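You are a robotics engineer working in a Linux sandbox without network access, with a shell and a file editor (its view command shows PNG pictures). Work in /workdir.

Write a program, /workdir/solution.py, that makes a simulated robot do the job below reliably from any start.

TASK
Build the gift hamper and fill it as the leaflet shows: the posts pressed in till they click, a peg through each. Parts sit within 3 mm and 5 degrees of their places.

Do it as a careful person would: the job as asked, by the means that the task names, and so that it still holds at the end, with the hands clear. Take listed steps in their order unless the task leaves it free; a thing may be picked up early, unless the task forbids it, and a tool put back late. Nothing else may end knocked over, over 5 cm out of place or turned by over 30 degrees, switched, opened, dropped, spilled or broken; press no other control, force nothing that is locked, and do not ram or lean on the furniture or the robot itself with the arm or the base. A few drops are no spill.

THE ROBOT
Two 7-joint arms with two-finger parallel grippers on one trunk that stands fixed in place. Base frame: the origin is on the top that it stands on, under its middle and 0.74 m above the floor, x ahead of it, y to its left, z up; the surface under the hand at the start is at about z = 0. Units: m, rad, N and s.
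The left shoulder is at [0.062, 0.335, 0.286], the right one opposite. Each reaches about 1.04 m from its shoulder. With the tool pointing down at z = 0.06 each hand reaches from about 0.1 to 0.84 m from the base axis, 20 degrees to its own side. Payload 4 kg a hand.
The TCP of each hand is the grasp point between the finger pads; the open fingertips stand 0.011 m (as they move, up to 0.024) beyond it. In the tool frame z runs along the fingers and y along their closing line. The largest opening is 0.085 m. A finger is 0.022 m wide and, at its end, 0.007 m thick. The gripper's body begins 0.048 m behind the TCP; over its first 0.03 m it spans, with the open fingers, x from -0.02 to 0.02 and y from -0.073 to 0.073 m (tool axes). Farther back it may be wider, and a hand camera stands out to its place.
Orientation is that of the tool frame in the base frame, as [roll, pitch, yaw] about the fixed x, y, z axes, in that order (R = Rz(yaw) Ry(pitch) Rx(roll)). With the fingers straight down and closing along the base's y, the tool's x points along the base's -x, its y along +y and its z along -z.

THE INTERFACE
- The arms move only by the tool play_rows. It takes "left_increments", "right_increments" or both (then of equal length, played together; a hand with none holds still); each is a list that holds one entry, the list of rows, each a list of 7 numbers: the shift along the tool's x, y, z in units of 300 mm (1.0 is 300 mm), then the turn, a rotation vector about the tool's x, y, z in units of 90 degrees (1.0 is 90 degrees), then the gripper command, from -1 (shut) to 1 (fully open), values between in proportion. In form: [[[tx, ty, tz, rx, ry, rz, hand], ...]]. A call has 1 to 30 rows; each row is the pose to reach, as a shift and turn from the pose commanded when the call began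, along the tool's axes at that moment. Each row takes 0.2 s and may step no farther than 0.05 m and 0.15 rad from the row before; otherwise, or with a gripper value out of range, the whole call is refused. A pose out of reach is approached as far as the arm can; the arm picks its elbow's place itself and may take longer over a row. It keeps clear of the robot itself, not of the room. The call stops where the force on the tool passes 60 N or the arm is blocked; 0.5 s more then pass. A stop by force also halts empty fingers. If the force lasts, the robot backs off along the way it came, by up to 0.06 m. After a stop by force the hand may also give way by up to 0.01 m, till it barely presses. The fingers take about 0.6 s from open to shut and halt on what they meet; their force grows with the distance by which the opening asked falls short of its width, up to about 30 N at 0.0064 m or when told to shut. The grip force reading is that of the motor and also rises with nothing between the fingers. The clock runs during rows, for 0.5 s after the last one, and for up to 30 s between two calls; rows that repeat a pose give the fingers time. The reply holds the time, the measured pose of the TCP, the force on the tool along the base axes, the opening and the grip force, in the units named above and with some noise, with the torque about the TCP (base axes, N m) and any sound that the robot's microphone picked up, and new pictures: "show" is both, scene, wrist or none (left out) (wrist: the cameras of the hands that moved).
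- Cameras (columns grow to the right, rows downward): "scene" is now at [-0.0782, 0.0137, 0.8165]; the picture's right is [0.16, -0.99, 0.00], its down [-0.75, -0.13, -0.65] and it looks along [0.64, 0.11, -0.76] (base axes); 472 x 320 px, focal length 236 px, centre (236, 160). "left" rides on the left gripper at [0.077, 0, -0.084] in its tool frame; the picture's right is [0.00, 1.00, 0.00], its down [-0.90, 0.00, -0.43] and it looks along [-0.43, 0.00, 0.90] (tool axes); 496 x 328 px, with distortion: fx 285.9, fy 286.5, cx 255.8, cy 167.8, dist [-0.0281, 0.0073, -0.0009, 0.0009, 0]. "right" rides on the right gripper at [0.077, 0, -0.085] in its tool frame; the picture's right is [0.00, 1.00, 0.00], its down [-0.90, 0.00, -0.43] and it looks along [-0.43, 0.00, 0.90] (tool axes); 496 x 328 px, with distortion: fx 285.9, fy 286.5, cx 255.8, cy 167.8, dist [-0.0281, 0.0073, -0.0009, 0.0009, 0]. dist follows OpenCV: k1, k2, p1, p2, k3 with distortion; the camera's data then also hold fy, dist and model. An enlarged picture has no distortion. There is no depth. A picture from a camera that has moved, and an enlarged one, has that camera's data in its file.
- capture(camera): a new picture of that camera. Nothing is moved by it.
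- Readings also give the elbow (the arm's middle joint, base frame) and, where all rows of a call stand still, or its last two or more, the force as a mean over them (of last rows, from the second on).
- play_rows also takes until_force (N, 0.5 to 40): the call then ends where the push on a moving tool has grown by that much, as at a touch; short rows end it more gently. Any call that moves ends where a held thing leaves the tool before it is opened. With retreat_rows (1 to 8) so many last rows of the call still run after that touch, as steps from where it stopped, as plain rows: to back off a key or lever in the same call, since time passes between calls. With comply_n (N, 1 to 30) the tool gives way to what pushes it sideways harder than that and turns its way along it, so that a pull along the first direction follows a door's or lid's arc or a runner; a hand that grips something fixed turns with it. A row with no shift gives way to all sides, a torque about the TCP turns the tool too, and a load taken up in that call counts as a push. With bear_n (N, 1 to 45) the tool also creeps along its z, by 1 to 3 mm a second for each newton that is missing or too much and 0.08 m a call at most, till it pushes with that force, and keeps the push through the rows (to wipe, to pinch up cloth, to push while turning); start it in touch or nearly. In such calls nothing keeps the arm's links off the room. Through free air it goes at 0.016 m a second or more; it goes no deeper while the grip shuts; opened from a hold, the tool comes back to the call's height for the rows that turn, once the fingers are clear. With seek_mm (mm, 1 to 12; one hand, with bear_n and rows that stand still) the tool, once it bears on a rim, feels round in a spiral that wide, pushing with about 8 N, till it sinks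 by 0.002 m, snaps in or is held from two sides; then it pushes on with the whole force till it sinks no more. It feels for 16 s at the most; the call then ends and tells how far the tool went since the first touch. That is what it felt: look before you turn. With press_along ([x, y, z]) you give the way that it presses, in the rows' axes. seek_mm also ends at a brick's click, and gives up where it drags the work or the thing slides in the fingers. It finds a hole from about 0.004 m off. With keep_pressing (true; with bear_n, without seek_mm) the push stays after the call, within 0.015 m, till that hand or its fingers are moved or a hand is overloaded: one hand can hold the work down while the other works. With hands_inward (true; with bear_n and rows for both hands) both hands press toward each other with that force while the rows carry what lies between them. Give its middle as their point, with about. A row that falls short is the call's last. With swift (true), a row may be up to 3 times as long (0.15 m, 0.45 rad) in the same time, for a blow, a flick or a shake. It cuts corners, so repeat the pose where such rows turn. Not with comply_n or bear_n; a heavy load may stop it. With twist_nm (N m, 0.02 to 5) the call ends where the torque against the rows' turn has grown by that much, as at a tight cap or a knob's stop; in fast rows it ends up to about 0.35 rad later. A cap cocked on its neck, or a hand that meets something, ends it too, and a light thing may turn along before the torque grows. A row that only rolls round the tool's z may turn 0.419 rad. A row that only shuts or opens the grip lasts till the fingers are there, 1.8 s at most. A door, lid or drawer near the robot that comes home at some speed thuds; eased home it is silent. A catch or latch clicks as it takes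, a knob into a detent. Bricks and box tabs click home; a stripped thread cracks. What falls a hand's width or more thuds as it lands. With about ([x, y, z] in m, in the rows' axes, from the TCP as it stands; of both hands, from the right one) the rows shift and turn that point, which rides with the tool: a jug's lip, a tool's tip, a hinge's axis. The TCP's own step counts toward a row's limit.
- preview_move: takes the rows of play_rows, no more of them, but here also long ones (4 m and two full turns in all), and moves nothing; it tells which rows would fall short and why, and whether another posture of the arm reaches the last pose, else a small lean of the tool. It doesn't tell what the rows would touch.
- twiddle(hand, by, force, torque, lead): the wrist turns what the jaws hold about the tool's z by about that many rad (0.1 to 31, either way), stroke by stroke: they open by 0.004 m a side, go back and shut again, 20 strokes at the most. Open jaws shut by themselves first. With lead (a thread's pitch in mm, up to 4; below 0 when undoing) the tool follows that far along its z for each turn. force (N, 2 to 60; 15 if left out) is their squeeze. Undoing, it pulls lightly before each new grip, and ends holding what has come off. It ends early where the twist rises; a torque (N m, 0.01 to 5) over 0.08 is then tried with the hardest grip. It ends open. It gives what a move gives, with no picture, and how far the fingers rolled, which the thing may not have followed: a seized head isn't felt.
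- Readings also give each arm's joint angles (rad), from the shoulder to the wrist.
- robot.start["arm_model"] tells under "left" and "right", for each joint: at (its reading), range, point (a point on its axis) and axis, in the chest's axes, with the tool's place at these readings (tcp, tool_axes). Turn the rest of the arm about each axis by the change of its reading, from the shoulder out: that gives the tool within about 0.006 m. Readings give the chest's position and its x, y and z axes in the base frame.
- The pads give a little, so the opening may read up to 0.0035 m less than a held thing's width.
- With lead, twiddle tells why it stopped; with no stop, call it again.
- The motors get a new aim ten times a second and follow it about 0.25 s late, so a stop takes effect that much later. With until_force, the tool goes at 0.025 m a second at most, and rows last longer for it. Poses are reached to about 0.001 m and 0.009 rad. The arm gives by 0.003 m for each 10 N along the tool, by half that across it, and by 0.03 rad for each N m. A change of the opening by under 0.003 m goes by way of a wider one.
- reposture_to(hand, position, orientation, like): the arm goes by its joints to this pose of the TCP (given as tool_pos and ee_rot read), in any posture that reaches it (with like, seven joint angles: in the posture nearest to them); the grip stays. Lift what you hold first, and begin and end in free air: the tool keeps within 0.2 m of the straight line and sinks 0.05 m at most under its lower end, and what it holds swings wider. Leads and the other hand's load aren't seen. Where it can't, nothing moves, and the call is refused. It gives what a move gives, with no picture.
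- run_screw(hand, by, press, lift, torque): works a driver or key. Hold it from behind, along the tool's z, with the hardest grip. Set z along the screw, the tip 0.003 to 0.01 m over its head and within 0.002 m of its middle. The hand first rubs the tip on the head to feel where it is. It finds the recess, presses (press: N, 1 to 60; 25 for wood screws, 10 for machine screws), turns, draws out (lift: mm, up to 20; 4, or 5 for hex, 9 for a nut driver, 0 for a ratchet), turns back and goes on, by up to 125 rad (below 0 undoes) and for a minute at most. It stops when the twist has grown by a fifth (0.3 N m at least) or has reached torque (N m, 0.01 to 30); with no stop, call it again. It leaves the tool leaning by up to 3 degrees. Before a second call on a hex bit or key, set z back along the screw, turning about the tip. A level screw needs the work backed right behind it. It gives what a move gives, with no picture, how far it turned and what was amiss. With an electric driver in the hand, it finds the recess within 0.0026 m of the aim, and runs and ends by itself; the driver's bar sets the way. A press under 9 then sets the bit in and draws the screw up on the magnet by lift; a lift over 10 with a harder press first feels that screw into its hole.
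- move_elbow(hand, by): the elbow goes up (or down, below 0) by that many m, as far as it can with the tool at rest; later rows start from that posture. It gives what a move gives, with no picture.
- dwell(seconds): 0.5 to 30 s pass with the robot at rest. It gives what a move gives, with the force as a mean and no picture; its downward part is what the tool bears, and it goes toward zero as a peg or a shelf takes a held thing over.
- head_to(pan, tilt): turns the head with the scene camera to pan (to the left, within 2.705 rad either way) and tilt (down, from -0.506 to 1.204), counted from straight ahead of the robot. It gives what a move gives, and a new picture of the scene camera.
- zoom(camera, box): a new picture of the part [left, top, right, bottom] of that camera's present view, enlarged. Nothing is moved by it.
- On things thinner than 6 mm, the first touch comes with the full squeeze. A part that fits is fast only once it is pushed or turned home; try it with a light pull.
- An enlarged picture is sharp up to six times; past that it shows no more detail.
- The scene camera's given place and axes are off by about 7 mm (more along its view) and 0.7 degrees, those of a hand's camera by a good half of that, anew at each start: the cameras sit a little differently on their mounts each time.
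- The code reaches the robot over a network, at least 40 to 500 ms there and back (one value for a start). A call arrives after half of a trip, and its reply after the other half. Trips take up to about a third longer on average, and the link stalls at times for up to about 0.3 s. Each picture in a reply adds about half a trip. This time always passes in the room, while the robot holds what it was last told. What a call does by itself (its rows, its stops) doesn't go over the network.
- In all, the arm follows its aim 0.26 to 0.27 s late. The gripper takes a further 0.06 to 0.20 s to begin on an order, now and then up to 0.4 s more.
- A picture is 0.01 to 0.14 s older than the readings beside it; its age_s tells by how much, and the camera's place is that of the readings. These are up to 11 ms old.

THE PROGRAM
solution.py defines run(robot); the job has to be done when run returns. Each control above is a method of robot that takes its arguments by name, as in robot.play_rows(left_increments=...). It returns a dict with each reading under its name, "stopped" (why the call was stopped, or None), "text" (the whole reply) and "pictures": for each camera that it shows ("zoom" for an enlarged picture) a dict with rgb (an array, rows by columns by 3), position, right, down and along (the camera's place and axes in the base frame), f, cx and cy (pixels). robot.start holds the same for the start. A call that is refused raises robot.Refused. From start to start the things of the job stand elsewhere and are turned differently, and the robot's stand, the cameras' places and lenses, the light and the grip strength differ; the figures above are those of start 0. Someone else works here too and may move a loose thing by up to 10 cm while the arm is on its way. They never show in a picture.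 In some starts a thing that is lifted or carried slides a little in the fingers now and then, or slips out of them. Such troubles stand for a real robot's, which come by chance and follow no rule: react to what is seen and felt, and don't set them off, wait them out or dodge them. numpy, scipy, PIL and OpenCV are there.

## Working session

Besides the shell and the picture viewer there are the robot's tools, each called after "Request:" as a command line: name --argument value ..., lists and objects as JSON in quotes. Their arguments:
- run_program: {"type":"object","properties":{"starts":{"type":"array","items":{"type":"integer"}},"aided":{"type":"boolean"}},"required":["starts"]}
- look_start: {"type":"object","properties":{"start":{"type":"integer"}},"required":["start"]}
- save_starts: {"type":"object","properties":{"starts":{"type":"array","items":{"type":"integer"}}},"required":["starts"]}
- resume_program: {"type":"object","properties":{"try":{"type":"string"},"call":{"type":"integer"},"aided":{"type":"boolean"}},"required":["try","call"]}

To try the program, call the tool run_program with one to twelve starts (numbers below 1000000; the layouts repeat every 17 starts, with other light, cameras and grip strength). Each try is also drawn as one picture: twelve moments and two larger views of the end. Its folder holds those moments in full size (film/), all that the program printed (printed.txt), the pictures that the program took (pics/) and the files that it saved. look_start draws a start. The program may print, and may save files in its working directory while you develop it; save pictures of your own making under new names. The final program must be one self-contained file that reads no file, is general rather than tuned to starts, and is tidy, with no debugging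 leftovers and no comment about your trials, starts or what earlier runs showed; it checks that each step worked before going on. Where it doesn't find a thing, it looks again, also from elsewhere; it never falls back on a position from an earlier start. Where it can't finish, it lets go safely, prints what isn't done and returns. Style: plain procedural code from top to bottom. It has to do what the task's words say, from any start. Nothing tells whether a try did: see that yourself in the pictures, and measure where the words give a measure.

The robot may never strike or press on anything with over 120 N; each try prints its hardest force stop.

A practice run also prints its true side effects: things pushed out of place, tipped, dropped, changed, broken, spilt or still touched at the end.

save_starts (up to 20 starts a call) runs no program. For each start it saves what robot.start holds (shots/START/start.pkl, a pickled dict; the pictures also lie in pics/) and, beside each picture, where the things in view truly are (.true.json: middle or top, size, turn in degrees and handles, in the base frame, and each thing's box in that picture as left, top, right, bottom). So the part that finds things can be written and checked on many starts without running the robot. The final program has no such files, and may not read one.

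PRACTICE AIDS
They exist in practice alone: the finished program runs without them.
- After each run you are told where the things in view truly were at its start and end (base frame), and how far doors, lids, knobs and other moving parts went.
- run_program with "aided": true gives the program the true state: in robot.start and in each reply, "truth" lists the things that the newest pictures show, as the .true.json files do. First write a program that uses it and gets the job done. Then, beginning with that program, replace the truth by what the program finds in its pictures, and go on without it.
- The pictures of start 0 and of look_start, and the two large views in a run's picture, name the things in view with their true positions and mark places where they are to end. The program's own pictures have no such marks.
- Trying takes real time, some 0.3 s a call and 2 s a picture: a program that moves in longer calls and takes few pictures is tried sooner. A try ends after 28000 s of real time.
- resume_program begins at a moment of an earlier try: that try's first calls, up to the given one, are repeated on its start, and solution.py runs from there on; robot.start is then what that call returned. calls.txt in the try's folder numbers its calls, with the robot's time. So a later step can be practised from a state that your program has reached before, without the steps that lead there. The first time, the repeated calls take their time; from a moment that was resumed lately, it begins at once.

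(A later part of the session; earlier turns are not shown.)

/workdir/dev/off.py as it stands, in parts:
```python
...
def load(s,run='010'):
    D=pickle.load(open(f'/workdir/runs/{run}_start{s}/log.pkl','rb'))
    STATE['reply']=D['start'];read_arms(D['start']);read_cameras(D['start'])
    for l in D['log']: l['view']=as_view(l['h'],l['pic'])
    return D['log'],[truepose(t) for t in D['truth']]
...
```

View /workdir/pics/a.png

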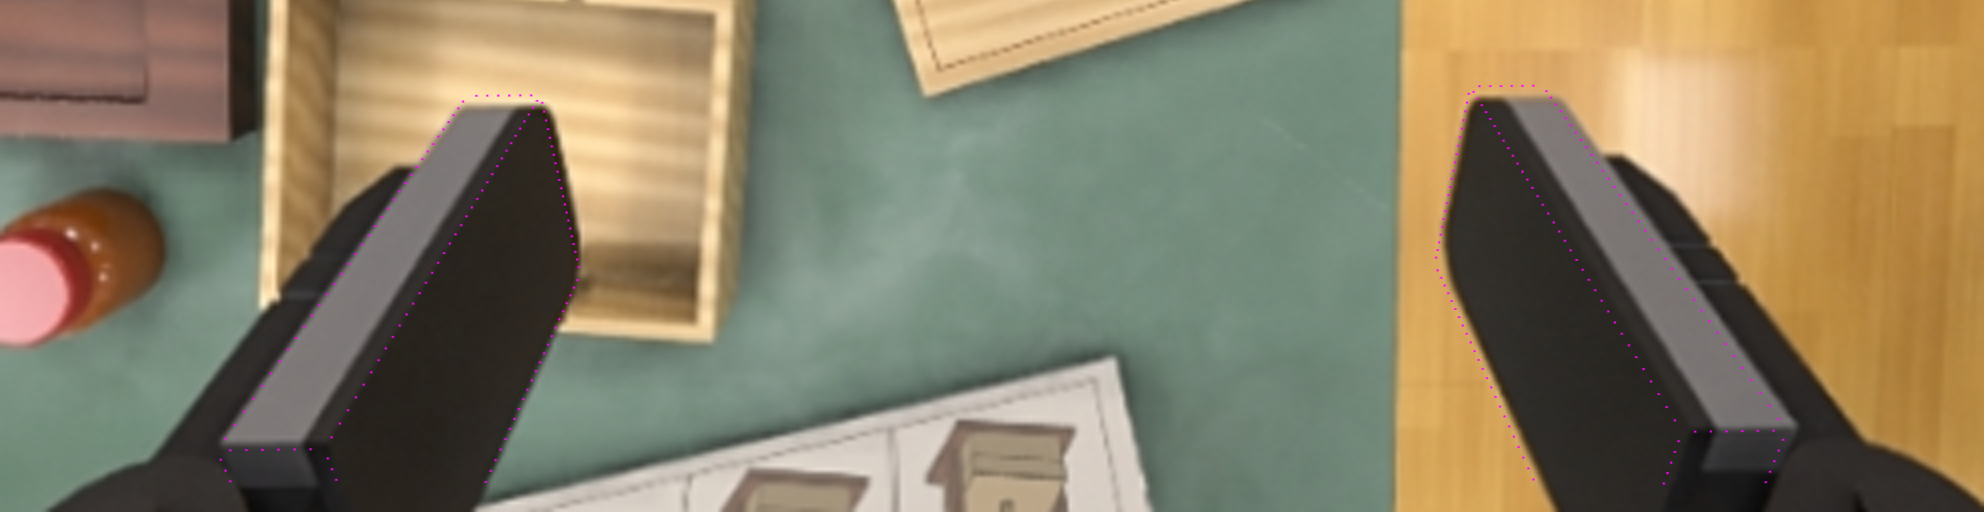

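```bash
cd /workdir && ls && wc -l src/* dev/* && cat src/10_geometry.py src/20_arm.py
```

```text
__pycache__
acc.pkl
dev
mk.sh
mont.py
pics
runs
shots
solution.py
src
start0
tr.py
   70 src/10_geometry.py
  111 src/20_arm.py
  112 src/30_shapes.py
  226 src/40_vision.py
   96 dev/base.py
   32 dev/collect.py
   23 dev/e1.py
   28 dev/off.py
   20 dev/ortho.py
   19 dev/t1.py
   22 dev/t2.py
  759 total
"""Builds the gift hamper of the leaflet and fills it.

Every part is found in the wrist cameras' pictures by fitting the edges of its shape, is gripped,
measured again in the hand, set into its place by sight and feel, and checked there.
Poses are 4 x 4 matrices in the base frame, in metres; the parts' drawings are in millimetres.
"""
import itertools

import cv2
import numpy as np
from scipy.spatial.transform import Rotation

MM = 0.001
HANDS = ("left", "right")
UP = np.array([0.0, 0.0, 1.0])
STATE = {}  # the robot's last reply, the arms' and cameras' models, and what is known of the parts


class Setback(Exception):
    """A step did not work; it may be tried again."""


# ---------------------------------------------------------------- poses

def pose(position=(0, 0, 0), turn=(0, 0, 0)):
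    """The pose with this position and rotation vector."""
    matrix = np.eye(4)
    matrix[:3, :3] = cv2.Rodrigues(np.array(turn, float))[0]
    matrix[:3, 3] = position
    return matrix


def flat(x, y, z=0.0, yaw=0.0):
    return pose((x, y, z), (0, 0, yaw))


def inverse(matrix):
    return np.linalg.inv(matrix)


def apply(matrix, points):
    return np.asarray(points) @ matrix[:3, :3].T + matrix[:3, 3]


def turn_of(matrix):
    return Rotation.from_matrix(matrix[:3, :3]).as_rotvec()


def yaw_of(matrix):
    return np.arctan2(matrix[1, 0], matrix[0, 0])


def moved(matrix, shift):
    """The same pose, shifted along the base's axes."""
    return pose(shift) @ matrix


def raised(matrix, height):
    return moved(matrix, height * UP)


def norm(vector, axis=None):
    return np.linalg.norm(vector, axis=axis)


def pointing_down(position, yaw=0.0, lean=0.0):
    """A tool pose with the camera on the side that yaw points to; lean swings the fingers that way."""
    return flat(*position, yaw) @ pose(turn=(0, -lean, 0)) @ np.diag([1.0, -1.0, -1.0, 1.0])


# ---------------------------------------------------------------- the arms' kinematics

WRIST = 0.3095  # from the wrist's bending joint to the TCP
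REACH = 0.728  # from the shoulder to that joint, with the elbow still a little bent


def read_arms(start):
    chest = np.array(start["chest position"])
    for hand in HANDS:
        model = start["arm_model"][hand]
        axes = np.array(model["axis"])
        tcp = pose(chest + model["tcp"], Rotation.from_matrix(np.transpose(model["tool_axes"])).as_rotvec())
        STATE[hand] = {"at": np.array(model["at"]), "range": np.array(model["range"]), "tcp": tcp,
                       "points": chest + model["point"], "axes": axes / norm(axes, 1)[:, None],
                       "asked": 0.0853, "held": None, "mount": np.eye(4)}


def forward(hand, angles):
    """The tool's pose, and each joint's point and axis, at these joint angles."""
    arm = STATE[hand]
    turn, shift, points, axes = np.eye(3), np.zeros(3), [], []
    for point, axis, change in zip(arm["points"], arm["axes"], angles - arm["at"]):
        points.append(turn @ point + shift)
        axes.append(turn @ axis)
        turn = turn @ cv2.Rodrigues(axis * change)[0]
        shift = points[-1] - turn @ point
    whole = np.eye(4)
    whole[:3, :3], whole[:3, 3] = turn, shift
    return whole @ arm["tcp"], np.array(points), np.array(axes)


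def stretch(hand, target):
    """How far the wrist is from the shoulder when the tool is at the target."""
    return norm(apply(target, (0, 0, -WRIST)) - STATE[hand]["points"][1])


def posture(hand, target):
    """Joint angles with the elbow up that put the tool at the target, or None."""
    if not 0.3 < stretch(hand, target) < REACH:
        return None
    arm = STATE[hand]
    wrist = apply(target, (0, 0, -WRIST)) - arm["points"][1]
    angles = np.array([np.arctan2(wrist[1], wrist[0]) * arm["axes"][0][2], 0.7, 0.0, 1.3, 0.0, 1.1, 0.0])
    now, _, axes = forward(hand, angles)
    angles[6] = turn_of(target @ inverse(now)) @ axes[6]
    for _ in range(40):
        now, points, axes = forward(hand, angles)
        error = np.r_[target[:3, 3] - now[:3, 3], 0.3 * turn_of(target @ inverse(now))]
        if norm(error) < 0.5 * MM:
            angles[6] = (angles[6] + np.pi) % (2 * np.pi) - np.pi
            inside = np.minimum(angles - arm["range"][:, 0], arm["range"][:, 1] - angles)
            return angles if inside.min() > 0.12 and abs(angles[6]) < 2.75 and angles[5] > 0.15 else None
        jacobian = np.vstack([np.cross(axes, now[:3, 3] - points).T, 0.3 * axes.T])
        jacobian[:, 2] = 0
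        step = jacobian.T @ np.linalg.solve(jacobian @ jacobian.T + 2e-5 * np.eye(6), error)
        angles = angles + step * min(1.0, 0.4 / np.abs(step).max())
    return None


# ---------------------------------------------------------------- moving

FULL_OPENING = 0.0853


def reading(hand, name):
    return np.array(STATE["reply"][hand + "_" + name])


def tool(hand):
    return pose(reading(hand, "tool_pos"), Rotation.from_euler("xyz", reading(hand, "ee_rot")).as_rotvec())


def tip_length(opening):
    """How far the fingertips stand beyond the TCP."""
    return np.interp(opening, (0.0, 0.012, 0.0211, 0.032, 0.0425, 0.053, 0.0642, 0.075, 0.0853),
                     (23.9, 24.2, 24.1, 23.3, 22.1, 20.3, 18.0, 14.8, 10.8)) * MM


def play(robot, hand, poses, **options):
    """Plays these tool poses as rows; returns the last reply."""
    back = inverse(tool(hand))
    grip = 2 * STATE[hand]["asked"] / FULL_OPENING - 1
    rows = [[*map(float, (back @ p)[:3, 3] / 0.3), *map(float, turn_of(back @ p) / (np.pi / 2)), float(grip)]
            for p in poses]
    STATE["reply"] = robot.play_rows(**{hand + "_increments": [rows]}, **options)
    return STATE["reply"]


def line(start, end, step=0.03):
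    """The rows of a straight move."""
    shift, turn = end[:3, 3] - start[:3, 3], turn_of(inverse(start) @ end)
    count = int(max(norm(shift) / step, norm(turn) / 0.13)) + 1
    return [moved(start @ pose(turn=turn * part), shift * part) for part in np.arange(1, count + 1) / count]


def follow(robot, hand, rows):
    """Plays any number of rows through free air."""
    for first in range(0, len(rows), 28):
        ahead = rows[first:first + 28]
        reply = play(robot, hand, (line(tool(hand), ahead[0], 0.045) + ahead[1:])[:30])
        if reply["stopped"]:
            raise Setback("a move was stopped: " + reply["stopped"])


def repose(robot, hand, target):
    """Takes the arm to the target by its joints, into the posture with the elbow up."""
    STATE["reply"] = robot.reposture_to(
        hand=hand, position=target[:3, 3].tolist(), like=posture(hand, target).tolist(),
        orientation=Rotation.from_matrix(target[:3, :3]).as_euler("xyz").tolist())
```

```bash
cd /workdir && cat src/30_shapes.py src/40_vision.py
```

```text
# ---------------------------------------------------------------- the parts' shapes

ROUNDING = 0.15  # the edges are eased, so that they show a little inside the drawing


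def block(length, width, bottom, top, x=0.0, y=0.0):
    return [(x - length / 2, y - width / 2, bottom), (x + length / 2, y + width / 2, top)]


def carve(blocks, cuts):
    """The boxes that fill the blocks less the cuts, and their outer edges as (from, to, outward)."""
    blocks, cuts = np.array(blocks, float).reshape(-1, 2, 3), np.array(cuts, float).reshape(-1, 2, 3)
    planes = [np.unique(np.r_[blocks[..., a].ravel(), cuts[..., a].ravel()]) for a in range(3)]
    middles = np.stack(np.meshgrid(*[(p[1:] + p[:-1]) / 2 for p in planes], indexing="ij"), -1)[..., None, :]
    full = [((middles > b[:, 0]) & (middles < b[:, 1])).all(-1).any(-1) for b in (blocks, cuts)]
    full = full[0] & ~full[1]
    edges = []
    for a, b, c in ((0, 1, 2), (1, 2, 0), (2, 0, 1)):
        cells = np.pad(full.transpose(a, b, c), 1)
        for j, k in itertools.product(range(len(planes[b])), range(len(planes[c]))):
            round_edge = cells[:, j:j + 2, k:k + 2].reshape(-1, 4)
            corner = np.where(round_edge.sum(1) == 1, round_edge.argmax(1), -1)
            for which, run_of in itertools.groupby(range(len(corner)), corner.__getitem__):
                if which >= 0:
                    run_of, edge = list(run_of), np.zeros((3, 3))
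                    edge[:2, a] = planes[a][run_of[0] - 1], planes[a][run_of[-1]]
                    edge[:, b] = planes[b][j], planes[b][j], 1 - 2 * (which // 2)
                    edge[:, c] = planes[c][k], planes[c][k], 1 - 2 * (which % 2)
                    edges.append(edge)
    boxes = []
    for cell in np.argwhere(full):
        if full[tuple(cell)]:
            end = cell + 1
            for a in range(3):
                while end[a] < full.shape[a] and full[tuple(map(slice, cell, end + np.eye(3, dtype=int)[a]))].all():
                    end[a] += 1
            full[tuple(map(slice, cell, end))] = False
            boxes.append([[planes[a][i[a]] for a in range(3)] for i in (cell, end)])
    return boxes, edges


def outline(corners, height):
    """The edges of a level polygon round the part's middle."""
    corners = np.c_[corners, np.full(len(corners), height)]
    return [np.array([a, b, np.r_[(a + b)[:2] / norm((a + b)[:2]), 1]])
            for a, b in zip(corners, np.roll(corners, -1, 0))]


def ring(radius, height):
    angles = np.linspace(0, 2 * np.pi, 48, endpoint=False)
    return outline(radius * np.c_[np.cos(angles), np.sin(angles)], height)


def disc(radius, bottom, top):
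    """Boxes that nearly fill a cylinder."""
    return [block(2 * radius * np.cos(a), 2 * radius * np.sin(a), bottom, top) for a in (0.3, 0.62, 0.95, 1.27)]


def shape(colour, blocks=(), cuts=(), fill=(), lines=(), face=None, spacing=2.0):
    """A part as it lies on the table: points along its edges, and boxes that fill it."""
    boxes, edges = carve(blocks, cuts) if blocks else ([], [])
    points, tangents, outward, edge_of = [], [], [], []
    for number, (a, b, out) in enumerate(edges + list(lines)):
        count = max(1, int((norm(b - a) - 1) / spacing))
        for part in (np.arange(count) + 1) / (count + 1):
            points.append(a + part * (b - a) - ROUNDING * out)
            tangents.append((b - a) / norm(b - a))
            outward.append(out)
            edge_of.append(number)
    boxes = np.array(list(boxes) + list(fill)) * MM
    return {"colour": colour, "points": np.array(points) * MM, "tangents": np.array(tangents),
            "outward": np.array(outward), "edge": np.array(edge_of), "boxes": boxes,
            "low": boxes[:, 0].min(0), "high": boxes[:, 1].max(0),
            "face": boxes[:, 1, 2].max() if face is None else face * MM}


def tray(height, grooves):
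    return shape("bamboo", [block(160, 124, 4, height), block(147, 111, 0, 4)],
                 [block(148, 112, 8, height)] + [block(a, b, 8, height, x) for a, b, x in grooves], spacing=3)


def tea_bar(colour):
    return shape(colour, [block(104, 43, 0, 24)])


def jar(colour):
    return shape(colour, fill=disc(23.5, 0, 30) + disc(20, 30, 41.7), lines=ring(20.5, 42), face=42)


POST_X = 88  # the mortises, from the plinth's middle
SHAPES = {
    "plinth": shape("rosewood", [block(210, 140, 0, 16)],
                    [block(148, 112, 12, 16)] + [block(12.7, 23, 4, 16, x) for x in (-POST_X, POST_X)], spacing=3),
    "deep tray": tray(59, [(154, 5, 0), (5, 118, 0)]),
    "shallow tray": tray(41, [(5, 118, -25.3), (5, 118, 25.3)]),
    "long divider": shape("rosewood", [block(153, 4, 0, 30)], [block(5, 4, 15, 30)]),
    "short divider": shape("rosewood", [block(117, 4, 0, 30)], [block(5, 4, 0, 15)]),
    "plain divider": shape("bamboo", [block(117, 4, 0, 25)]),
    "rack": shape("charcoal", [block(140, 104, 0, 15)], [block(140, 5, 5, 15, 0, y) for y in (-39, -13, 13, 39)],
                  spacing=4),
    "dark jar": jar("red"),
    "pale jar": jar("yellow"),
    "red bar": tea_bar("red"),
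    "green bar": tea_bar("green"),
    "blue bar": tea_bar("blue"),
    "lid": shape("bamboo", [block(160, 124, 4, 9), block(147, 111, 0, 4)], fill=disc(9, 9, 29), face=9, spacing=3),
    "post": shape("rosewood", [block(186, 22, 0, 12), block(140, 33, 0, 12, -11)], [block(10.5, 10.5, 0, 12, 78)]),
    "rail": shape("rosewood", [block(220, 34, 0, 14)], [block(13.6, 23.4, 0, 14, x) for x in (-POST_X, POST_X)]),
    "peg": shape("bamboo", [block(38, 9, 0, 9), block(50, 5, 2, 7)], spacing=1),
}


# ---------------------------------------------------------------- pictures

def camera_of(picture):
    axes = np.transpose([picture["right"], picture["down"], picture["along"]])
    return pose(picture["position"], Rotation.from_matrix(axes).as_rotvec())


def read_cameras(start):
    for hand in HANDS:
        picture = start["pictures"][hand]
        STATE[hand]["given mount"] = STATE[hand]["mount"] = inverse(tool(hand)) @ camera_of(picture)
        STATE[hand]["lens"] = picture["f"], np.array([picture["cx"], picture["cy"]]), picture["rgb"].shape[1::-1]


def as_view(hand, picture):
    """A picture free of distortion, with the tool's pose as it was taken."""
    image, middle = np.asarray(picture["rgb"], np.float32), np.array([picture["cx"], picture["cy"]]) - 0.5
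    if "dist" in picture:
        lens, plain = (np.array([[picture["f"], 0, middle[0]], [0, f, middle[1]], [0, 0, 1]])
                       for f in (picture["fy"], picture["f"]))
        image = cv2.undistort(image, lens, np.array(picture["dist"]), None, plain)
    return {"hand": hand, "image": image, "f": picture["f"], "middle": middle,
            "tool": camera_of(picture) @ inverse(STATE[hand]["given mount"]),
            "opening": float(reading(hand, "opening"))}


def eye(view):
    return view["tool"] @ STATE[view["hand"]]["mount"]


def pixels(view, points):
    seen = apply(inverse(eye(view)), points)
    return view["f"] * seen[..., :2] / np.maximum(seen[..., 2:], 1e-3) + view["middle"]


def in_picture(view, places, border=3):
    return ((places > border) & (places < np.array(view["image"].shape[1::-1]) - 1 - border)).all(-1)


def colours_at(image, places):
    places = places.astype(np.float32)
    return cv2.remap(image, places[..., 0], places[..., 1], cv2.INTER_LINEAR, borderMode=cv2.BORDER_REPLICATE)


def finger_boxes(opening):
    """The fingers and their links, in the tool's frame."""
    tip, gap = tip_length(opening) / MM, opening / 2 / MM
    boxes = []
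    for side in (-1, 1):
        for width, inner, outer, near, far in ((22, 0, 7.2, 0, 38), (22, 7, 14, 6.5, 38), (30, -3, 30, 38, 58),
                                               (40, -8, 42, 58, 80)):
            boxes.append(block(width, outer - inner, tip - far, tip - near, 0, side * (gap + (inner + outer) / 2)))
    return np.array(boxes) * MM


def hidden(points, source, place, boxes):
    """Which points lie behind these boxes, which stand at this pose, as seen from the source."""
    back = inverse(place)
    start = apply(back, points)
    way = apply(back, source) - start
    way = 1 / np.where(np.abs(way) < 1e-9, 1e-9, way)
    ends = (boxes[None] - start[:, None, None]) * way[:, None, None]
    enter, leave = ends.min(2).max(2), ends.max(2).min(2)
    return ((enter < leave) & (leave > 0) & (enter < 1)).any(1)


def covered(view, points, others):
    """Which points the picture does not show: they are outside it, or behind the fingers or other parts."""
    source = eye(view)[:3, 3]
    lost = ~in_picture(view, pixels(view, points), 5)
    lost |= hidden(points, source, view["tool"], finger_boxes(view["opening"]) + [[-1 * MM], [1 * MM]])
    for kind, place in others:
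        lost |= hidden(points, source, place, SHAPES[kind]["boxes"])
    return lost


# ---------------------------------------------------------------- fitting a shape's edges to pictures

def edge_samples(kind, place, view, others):
    """The part's visible edge points in the picture, their normals there, and how they shift across
    the edge (px) when the part or the camera moves along and about its own axes."""
    model = SHAPES[kind]
    lifted = apply(place, model["points"] + 0.45 * MM * model["outward"])
    keep = np.flatnonzero(~covered(view, lifted, [(kind, place)] + others))
    into = inverse(eye(view)) @ place
    points = model["points"][keep]
    seen, ways = apply(into, points), model["tangents"][keep] @ into[:3, :3].T
    flat_seen = seen[:, :2] / seen[:, 2:]
    along = ways[:, :2] - flat_seen * ways[:, 2:]
    long_enough = norm(along, 1) > 0.25
    normals = np.c_[-along[:, 1], along[:, 0]] / np.maximum(norm(along, 1), 1e-6)[:, None]
    pull = np.c_[normals, -(normals * flat_seen).sum(1)] * view["f"] / seen[:, 2:]
    own = pull @ into[:3, :3]
    samples = {"index": keep, "at": view["f"] * flat_seen + view["middle"], "normal": normals,
               "part": np.c_[own, np.cross(points, own)], "camera": -np.c_[pull, np.cross(seen, pull)],
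               "scale": view["f"] / seen[:, 2]}
    return {key: value[long_enough] for key, value in samples.items()}


def edge_profiles(view, samples, reach):
    """The picture's slope across each edge point, in half pixels from -reach to reach."""
    across = np.arange(-2 * reach - 4, 2 * reach + 5) / 2
    places = samples["at"][:, None] + across[None, :, None] * samples["normal"][:, None]
    along = samples["normal"][:, None, ::-1] * (1, -1)
    strip = sum(colours_at(view["image"], places + step * along) for step in (-2, -1, 0, 1, 2)) / 5
    slope = (strip[:, 6:-2] - strip[:, 2:-6] + 0.5 * (strip[:, 7:-1] - strip[:, 1:-7])
             + strip[:, 5:-3] - strip[:, 3:-5]) / 4.5
    grey = slope.mean(2, keepdims=True)
    steep = np.sqrt((grey[..., 0] ** 2) + 2 * ((slope - grey) ** 2).sum(2))
    return steep, strip[:, 4:-4].mean(2)


def edge_strength(steep, brightness):
    return steep ** 2 / (steep ** 2 + (1.5 + 0.025 * brightness) ** 2)


def nearest_edges(view, samples, reach):
    """The offset (px) of the best edge near each point, and its strength from 0 to 1."""
    steep, brightness = edge_profiles(view, samples, reach + 1)
    offsets = (np.arange(1, steep.shape[1] - 1) - (steep.shape[1] - 1) / 2) / 2
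    before, here, after = steep[:, :-2], steep[:, 1:-1], steep[:, 2:]
    merit = ((here > before) & (here >= after)) * here * np.exp(-2 * (offsets / reach) ** 2)
    best = np.arange(len(steep)), merit.argmax(1)
    bend = np.minimum(before[best] + after[best] - 2 * here[best], -1e-6)
    offset = offsets[best[1]] + np.clip(0.25 * (before[best] - after[best]) / bend, -0.25, 0.25)
    return offset, edge_strength(here[best], brightness[:, 1:-1][best]) * (merit[best] > 0)


def search(kind, place, view, spread, others):
    """The pose within about this spread (along and about the part's axes) that lays most edges on edges."""
    samples = edge_samples(kind, place, view, others)
    if len(samples["at"]) < 8:
        return place
    samples = {key: value[::len(value) // 300 + 1] for key, value in samples.items()}
    shift = samples["part"] * spread
    reach = int(np.clip(2.5 * np.percentile(norm(shift, 1), 90), 4, 70))
    strength = edge_strength(*edge_profiles(view, samples, reach))
    strength = strength - 0.8 * cv2.blur(strength, (21, 1))
    chance = np.random.default_rng(0)
    trials, rows = chance.normal(size=(2500, 6)), np.arange(len(shift))
    for width in (0.3, 0.15, 0.07, 0.03):
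        blur = max(1.0, 2 * 0.7 * width * np.median(norm(shift, 1)))
        smooth = cv2.GaussianBlur(cv2.dilate(strength, np.ones((1, 2 * int(blur / 2) + 1))), (0, 1), blur)
        columns = np.clip(np.rint(2 * (trials @ shift.T + reach)).astype(int), 0, 4 * reach)
        merit = smooth[rows, columns].mean(1) - 0.002 * (trials ** 2).sum(1)
        best = trials[np.argsort(-merit)[:25]]
        trials = np.r_[best, np.repeat(best, 40, 0) + width * chance.normal(size=(1000, 6))]
    return place @ pose(*np.split(best[0] * spread, 2))


def edge_weights(offset, strength, width):
    return strength ** 2 / (1 + (offset / width) ** 2) ** 2


def refine(kind, place, views, spread, others, anchor):
    """Least squares on the nearest edges, held to the anchor pose by the spread.
    Returns the pose and the share of the visible edges that the pictures bear out."""
    support = 0.0
    for reach, width in ((3, 2.0), (3, 1.2), (2, 0.9), (2, 0.9)):
        off = inverse(place) @ anchor
        matrix, right = np.eye(6), np.r_[off[:3, 3], turn_of(off)] / spread
        found = []
        for view in views:
            samples = edge_samples(kind, place, view, others)
            if len(samples["at"]):
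                offset, strength = nearest_edges(view, samples, reach)
                shift, weight = samples["part"] * spread, 0.5 * edge_weights(offset, strength, width)
                matrix += shift.T @ (shift * weight[:, None])
                right += shift.T @ (offset * weight)
                found += list(strength * (np.abs(offset) < np.maximum(1.0, 0.4 * MM * samples["scale"])))
        place = place @ pose(*np.split(np.linalg.solve(matrix, right) * spread, 2))
        support = np.sum(found) / (len(found) + 5)
    return place, support


def fit(kind, place, views, spread, others=()):
    spread, others = np.array(spread, float) + 1e-7, list(others)
    return refine(kind, search(kind, place, views[-1], spread, others), views, spread, others, place)


def level(shift, turn):
    """The spread of a part that lies flat."""
    return shift, shift, 0, 0, 0, turn


def fit_mounts(parts, views):
    """Finds where the cameras truly sit on the hands, from many views of parts that lie flat.
    Returns the parts' poses and what each sighting still misses by (px)."""
    places = [place for _, place in parts]
    sightings = []
    for view, (number, (kind, place)) in itertools.product(views, enumerate(parts)):
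        others = parts[:number] + parts[number + 1:]
        if len(edge_samples(kind, place, view, others)["at"]) > 0.25 * len(SHAPES[kind]["points"]):
            apparent, support = fit(kind, place, [view], (0.004, 0.004, 0.003, 0.006, 0.006, 0.02), others)
            samples = edge_samples(kind, apparent, view, others)
            if support > 0.55:
                offset, strength = nearest_edges(view, samples, 2)
                sightings.append((view, number, SHAPES[kind]["points"][samples["index"]], samples["normal"],
                                  samples["at"] + offset[:, None] * samples["normal"],
                                  edge_weights(offset, strength, 0.9)))
    spread = np.r_[np.tile(np.repeat((0.005, 0.008), 3), 2), np.tile(level(0.02, 0.1), len(parts)) + 1e-7]
    for step in range(12):
        matrix, right, misses = np.eye(len(spread)), np.zeros(len(spread)), []
        for number, hand in enumerate(HANDS):
            off = inverse(STATE[hand]["mount"]) @ STATE[hand]["given mount"]
            right[6 * number:6 * number + 6] = np.r_[off[:3, 3], turn_of(off)] / spread[:6]
        for view, number, points, normals, found, weight in sightings:
            into = inverse(eye(view)) @ places[number]
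            seen = apply(into, points)
            miss = ((found - pixels(view, apply(places[number], points))) * normals).sum(1)
            pull = np.c_[normals, -(normals * seen[:, :2]).sum(1) / seen[:, 2]] * view["f"] / seen[:, 2:]
            own = pull @ into[:3, :3]
            which = np.r_[6 * HANDS.index(view["hand"]) + np.arange(6), 12 + 6 * number + np.arange(6)]
            shift = np.c_[-pull, -np.cross(seen, pull), own, np.cross(points, own)] * spread[which]
            misses.append(np.sqrt(np.average(miss ** 2, weights=weight)))
            if step > 2:
                weight = weight / (1 + (miss / 0.7) ** 2) / (1 + (misses[-1] / 0.8) ** 2)
            matrix[np.ix_(which, which)] += shift.T @ (shift * weight[:, None])
            right[which] += shift.T @ (miss * weight)
        changes = [pose(c[:3], c[3:]) for c in (np.linalg.solve(matrix, right) * spread).reshape(-1, 6)]
        for hand, change in zip(HANDS, changes):
            STATE[hand]["mount"] = STATE[hand]["mount"] @ change
        places = [place @ change for place, change in zip(places, changes[2:])]
    return places, np.array(misses)
```

```bash
cd /workdir && cat dev/off.py dev/collect.py dev/ortho.py dev/t2.py; cat mk.sh; ls runs shots
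```

```text
import pickle,glob,sys,time
for f in sorted(glob.glob('/workdir/src/*.py')): exec(compile(open(f).read(),f,'exec'))
np.set_printoptions(suppress=True,linewidth=200)
NAMES={'hamper plinth':'plinth','deep hamper tray':'deep tray','shallow hamper tray':'shallow tray','long notched divider':'long divider','short notched divider':'short divider','plain divider':'plain divider','small dark honey jar':'dark jar','small pale honey jar':'pale jar','red tea bar':'red bar','green tea bar':'green bar','blue tea bar':'blue bar','hamper lid':'lid','bamboo peg':'peg','hamper handle rail':'rail'}
def truepose(t):
    k=NAMES.get(t['name'],t['name'])
    return k,flat(t['centre'][0],t['centre'][1],t['foot_top_z'][0],np.radians(t['yaw']+(90 if 'bar' in k else 0)))
def load(s,run='010'):
    D=pickle.load(open(f'/workdir/runs/{run}_start{s}/log.pkl','rb'))
    STATE['reply']=D['start'];read_arms(D['start']);read_cameras(D['start'])
    for l in D['log']: l['view']=as_view(l['h'],l['pic'])
    return D['log'],[truepose(t) for t in D['truth']]
def overlay(view,parts,k=2,others=()):
    im=cv2.resize(np.clip(view['image'],0,255).astype(np.uint8)[...,::-1],None,fx=k,fy=k,interpolation=cv2.INTER_CUBIC)
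    for i,(kind,p) in enumerate(parts):
        s=edge_samples(kind,p,view,list(others)+[q for j,q in enumerate(parts) if j!=i])
        for u in s['at']: cv2.circle(im,tuple(np.rint(((u+0.5)*k-0.5)*16).astype(int).tolist()),8,(255,0,255),-1,cv2.LINE_AA,4)
    return im
def calib(L,T,verbose=False,kinds=('plinth','deep tray','shallow tray','red bar','green bar','blue bar','rail'),use=None):
    P=[(k,p) for k,p in T if k in kinds]
    ps,m=fit_mounts(P,[l['view'] for i,l in enumerate(L) if use is None or i in use])
    if verbose:
        for h in HANDS:
            d=inverse(STATE[h]['given mount'])@STATE[h]['mount']
            print(h,(d[:3,3]*1000).round(1),(turn_of(d)*1000).round(1),end=' ')
        print('miss',len(m),np.median(m).round(2),m.max().round(2))
        print('   ',*[(k[:3],*((p-p0)[:2,3]*1000).round(1).tolist(),round(float(np.degrees(yaw_of(inverse(p0)@p))),1)) for (k,p0),p in zip(P,ps)])
    return [(k,p) for (k,_),p in zip(P,ps)]
import pickle
def camview(P,yaw,lean,d):
    T=pointing_down((0,0,0),yaw,lean)
    return moved(T,np.array(P)-apply(T,np.array([0.077,0,-0.084])+d*np.array([-0.36,0,0.933])))
def run(robot):
    STATE['reply']=robot.start;read_arms(robot.start);LOG=[]
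    T={}
    def note(r):
        for t in r['truth']: T[t['name'],tuple(t['centre'])]=t
    note(robot.start)
    def snap(h,tag,box=None):
        r=robot.capture(camera=h) if box is None else robot.zoom(camera=h,box=box)
        note(r)
        LOG.append(dict(tag=tag,h=h,pic=list(r['pictures'].values())[0],tool=tool(h),keys=list(r)))
    def go(h,t): follow(robot,h,line(tool(h),t,0.04)+[t])
    sv=lambda y:pointing_down((0.58,y,0.34),0,0.38)
    repose(robot,'left',sv(0.52));repose(robot,'right',sv(0.0))
    snap('left','survey');snap('right','survey')
    go('right',sv(-0.28));go('left',sv(0.26))
    snap('left','survey');snap('right','survey')
    for h,n in (('left','deep hamper tray'),('right','shallow hamper tray')):
        t=[t for t in T.values() if t['name']==n][0];P=[*t['centre'][:2],t['foot_top_z'][1]]
        for yaw,lean,d in ((-1.3,0.2,0.22),(0,-0.1,0.24),(0,0.3,0.3),(1.3,0.2,0.22)):
            v=camview(P,yaw,lean,d)
            if posture(h,v) is None: print('no',h,yaw);continue
            go(h,v);k=0.11/d*286
            snap(h,'cal',[int(248-k*1.5),int(175-k),int(248+k*1.5),int(175+k)])
        if h=='left': go(h,pointing_down((0.5,0.5,0.3)))
    for P in ((0.68,-0.09,0.0),(0.74,-0.3,0),(0.54,0.12,0.016)):
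        v=camview(P,0,0.35,0.28)
        go('right',v);snap('right','close')
    pickle.dump(dict(log=LOG,truth=list(T.values()),start={k:v for k,v in robot.start.items()}),open('log.pkl','wb'))
import pickle,cv2,numpy as np
exec(open('dev/base.py').read())
def ortho(pic,c,yaw,z,w,h,res):
    xs=np.arange(-w/2,w/2+1e-9,res);ys=np.arange(h/2,-h/2-1e-9,-res)
    X,Y=np.meshgrid(xs,ys)
    P=np.c_[X.ravel(),Y.ravel(),np.zeros(X.size)]@Rz(np.radians(yaw)).T+[c[0],c[1],z]
    u=project(pic,P).astype(np.float32).reshape(X.shape+(2,))
    im=cv2.remap(np.ascontiguousarray(pic['rgb']),u[...,0],u[...,1],cv2.INTER_CUBIC)
    im=np.ascontiguousarray(im[...,::-1])
    return im,xs,ys
def grid(im,xs,ys,step=0.01):
    res=xs[1]-xs[0]
    for v in np.arange(-0.2,0.2001,step):
        i=int(round((v-xs[0])/res))
        if 0<=i<len(xs):
            im[::6,i]=(255,255,0);cv2.putText(im,str(int(round(v*1000))),(i+2,12),0,0.4,(255,255,255))
        j=int(round((ys[0]-v)/res))
        if 0<=j<len(ys):
            im[j,::6]=(255,255,0);cv2.putText(im,str(int(round(v*1000))),(2,j-2),0,0.4,(255,255,255))
    return im
exec(open('dev/off.py').read())
t=tip_length(0.0853)/MM
SHAPES['pads']=shape('x',[block(22,7,t-37,t,0,y) for y in (-46.15,46.15)],spacing=1)
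fb=finger_boxes
for d in (0,0.5,-0.5):
  ms=[]
  for s in (0,1,2,4,7,8,9,11,13,14):
    L,T=load(s)
    for l in L: l['view']['middle']=l['view']['middle']+d
    P=[(k,p) for k,p in T if k in ('plinth','deep tray','shallow tray')]
    ps,m=fit_mounts(P,[l['view'] for l in L]);ms.append(np.median(m))
    if d==0:
        finger_boxes=lambda o:np.array([block(1,1,-200,-199)])*MM
        for i in (4,6,8,10):
            v=L[i]['view'] if 0 else L[(0,2,1,3)[(4,6,8,10).index(i)]]['view']
            p,su=fit('pads',v['tool'],[v],(.001,.001,.001,0,0,0))
            print(((inverse(v['tool'])@p)[:3,3]*1000).round(2),round(su,2),end=' | ')
        print();finger_boxes=fb
        if s==2:
            finger_boxes=lambda o:np.array([block(1,1,-200,-199)])*MM
            cv2.imwrite('pics/a.png',overlay(v,[('pads',v['tool'])],4)[800:]);finger_boxes=fb
  print(d,np.round(ms,3),np.mean(ms))
#!/bin/bash
cd /workdir; cat src/*.py "$@" > solution.py; python3 -m py_compile solution.py
runs:
002_start1
003_start0
004_start0
005_start0
005_start1
005_start2
005_start20
006_start0
006_start22
007_start0
008_start0
009_start0
010_start0
010_start1
010_start11
010_start13
010_start14
010_start2
010_start4
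010_start7
010_start8
010_start9

shots:
0
1
10
11
12
13
14
15
16
2
3
4
5
6
7
8
9
```

View /workdir/start0/pics/000_scene.png

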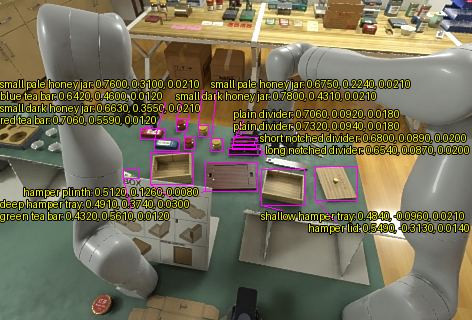

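```bash
cd /workdir && ls pics runs/010_start0 runs/010_start0/pics | head -80; cat mont.py; python3 - <<'E'
exec(open('dev/off.py').read())
ims=[]
for s in (0,4):
    L,T=load(s)
    ims.append(np.hstack([np.clip(L[i]['view']['image'],0,255).astype(np.uint8)[...,::-1] for i in (0,2)]))
    ims.append(np.hstack([np.clip(L[i]['view']['image'],0,255).astype(np.uint8)[...,::-1] for i in (1,3)]))
cv2.imwrite('pics/a.png',np.vstack(ims))
E
```

```text
pics:
a.png
allscene.png
b.png
leaf.png
leaf2.png

runs/010_start0:
calls.txt
film
film.png
log.pkl
pics
printed.txt
solution.py

runs/010_start0/pics:
000_left.json
000_left.png
000_right.json
000_right.png
000_scene.json
000_scene.png
005_left.json
005_left.png
006_right.json
006_right.png
010_left.json
010_left.png
011_right.json
011_right.png
013_zoom.json
013_zoom.png
016_zoom.json
016_zoom.png
018_zoom.json
018_zoom.png
021_zoom.json
021_zoom.png
025_zoom.json
025_zoom.png
027_zoom.json
027_zoom.png
030_zoom.json
030_zoom.png
032_zoom.json
032_zoom.png
035_right.json
035_right.png
037_right.json
037_right.png
040_right.json
040_right.png
import sys,glob
from PIL import Image
def mont(fs,out,cols,scale=1,rot=0):
    ims=[Image.open(f).convert('RGB') for f in fs]
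    w=max(m.size[0] for m in ims);h=max(m.size[1] for m in ims)
    rows=(len(ims)+cols-1)//cols
    W=Image.new('RGB',(w*cols,h*rows))
    for i,m in enumerate(ims): W.paste(m,(w*(i%cols),h*(i//cols)))
    if rot: W=W.rotate(rot)
    if scale!=1: W=W.resize((int(W.size[0]*scale),int(W.size[1]*scale)),Image.LANCZOS)
    W.save(out)
if __name__=='__main__':
    mont(sys.argv[5:],sys.argv[1],int(sys.argv[2]),float(sys.argv[3]),int(sys.argv[4]))
```

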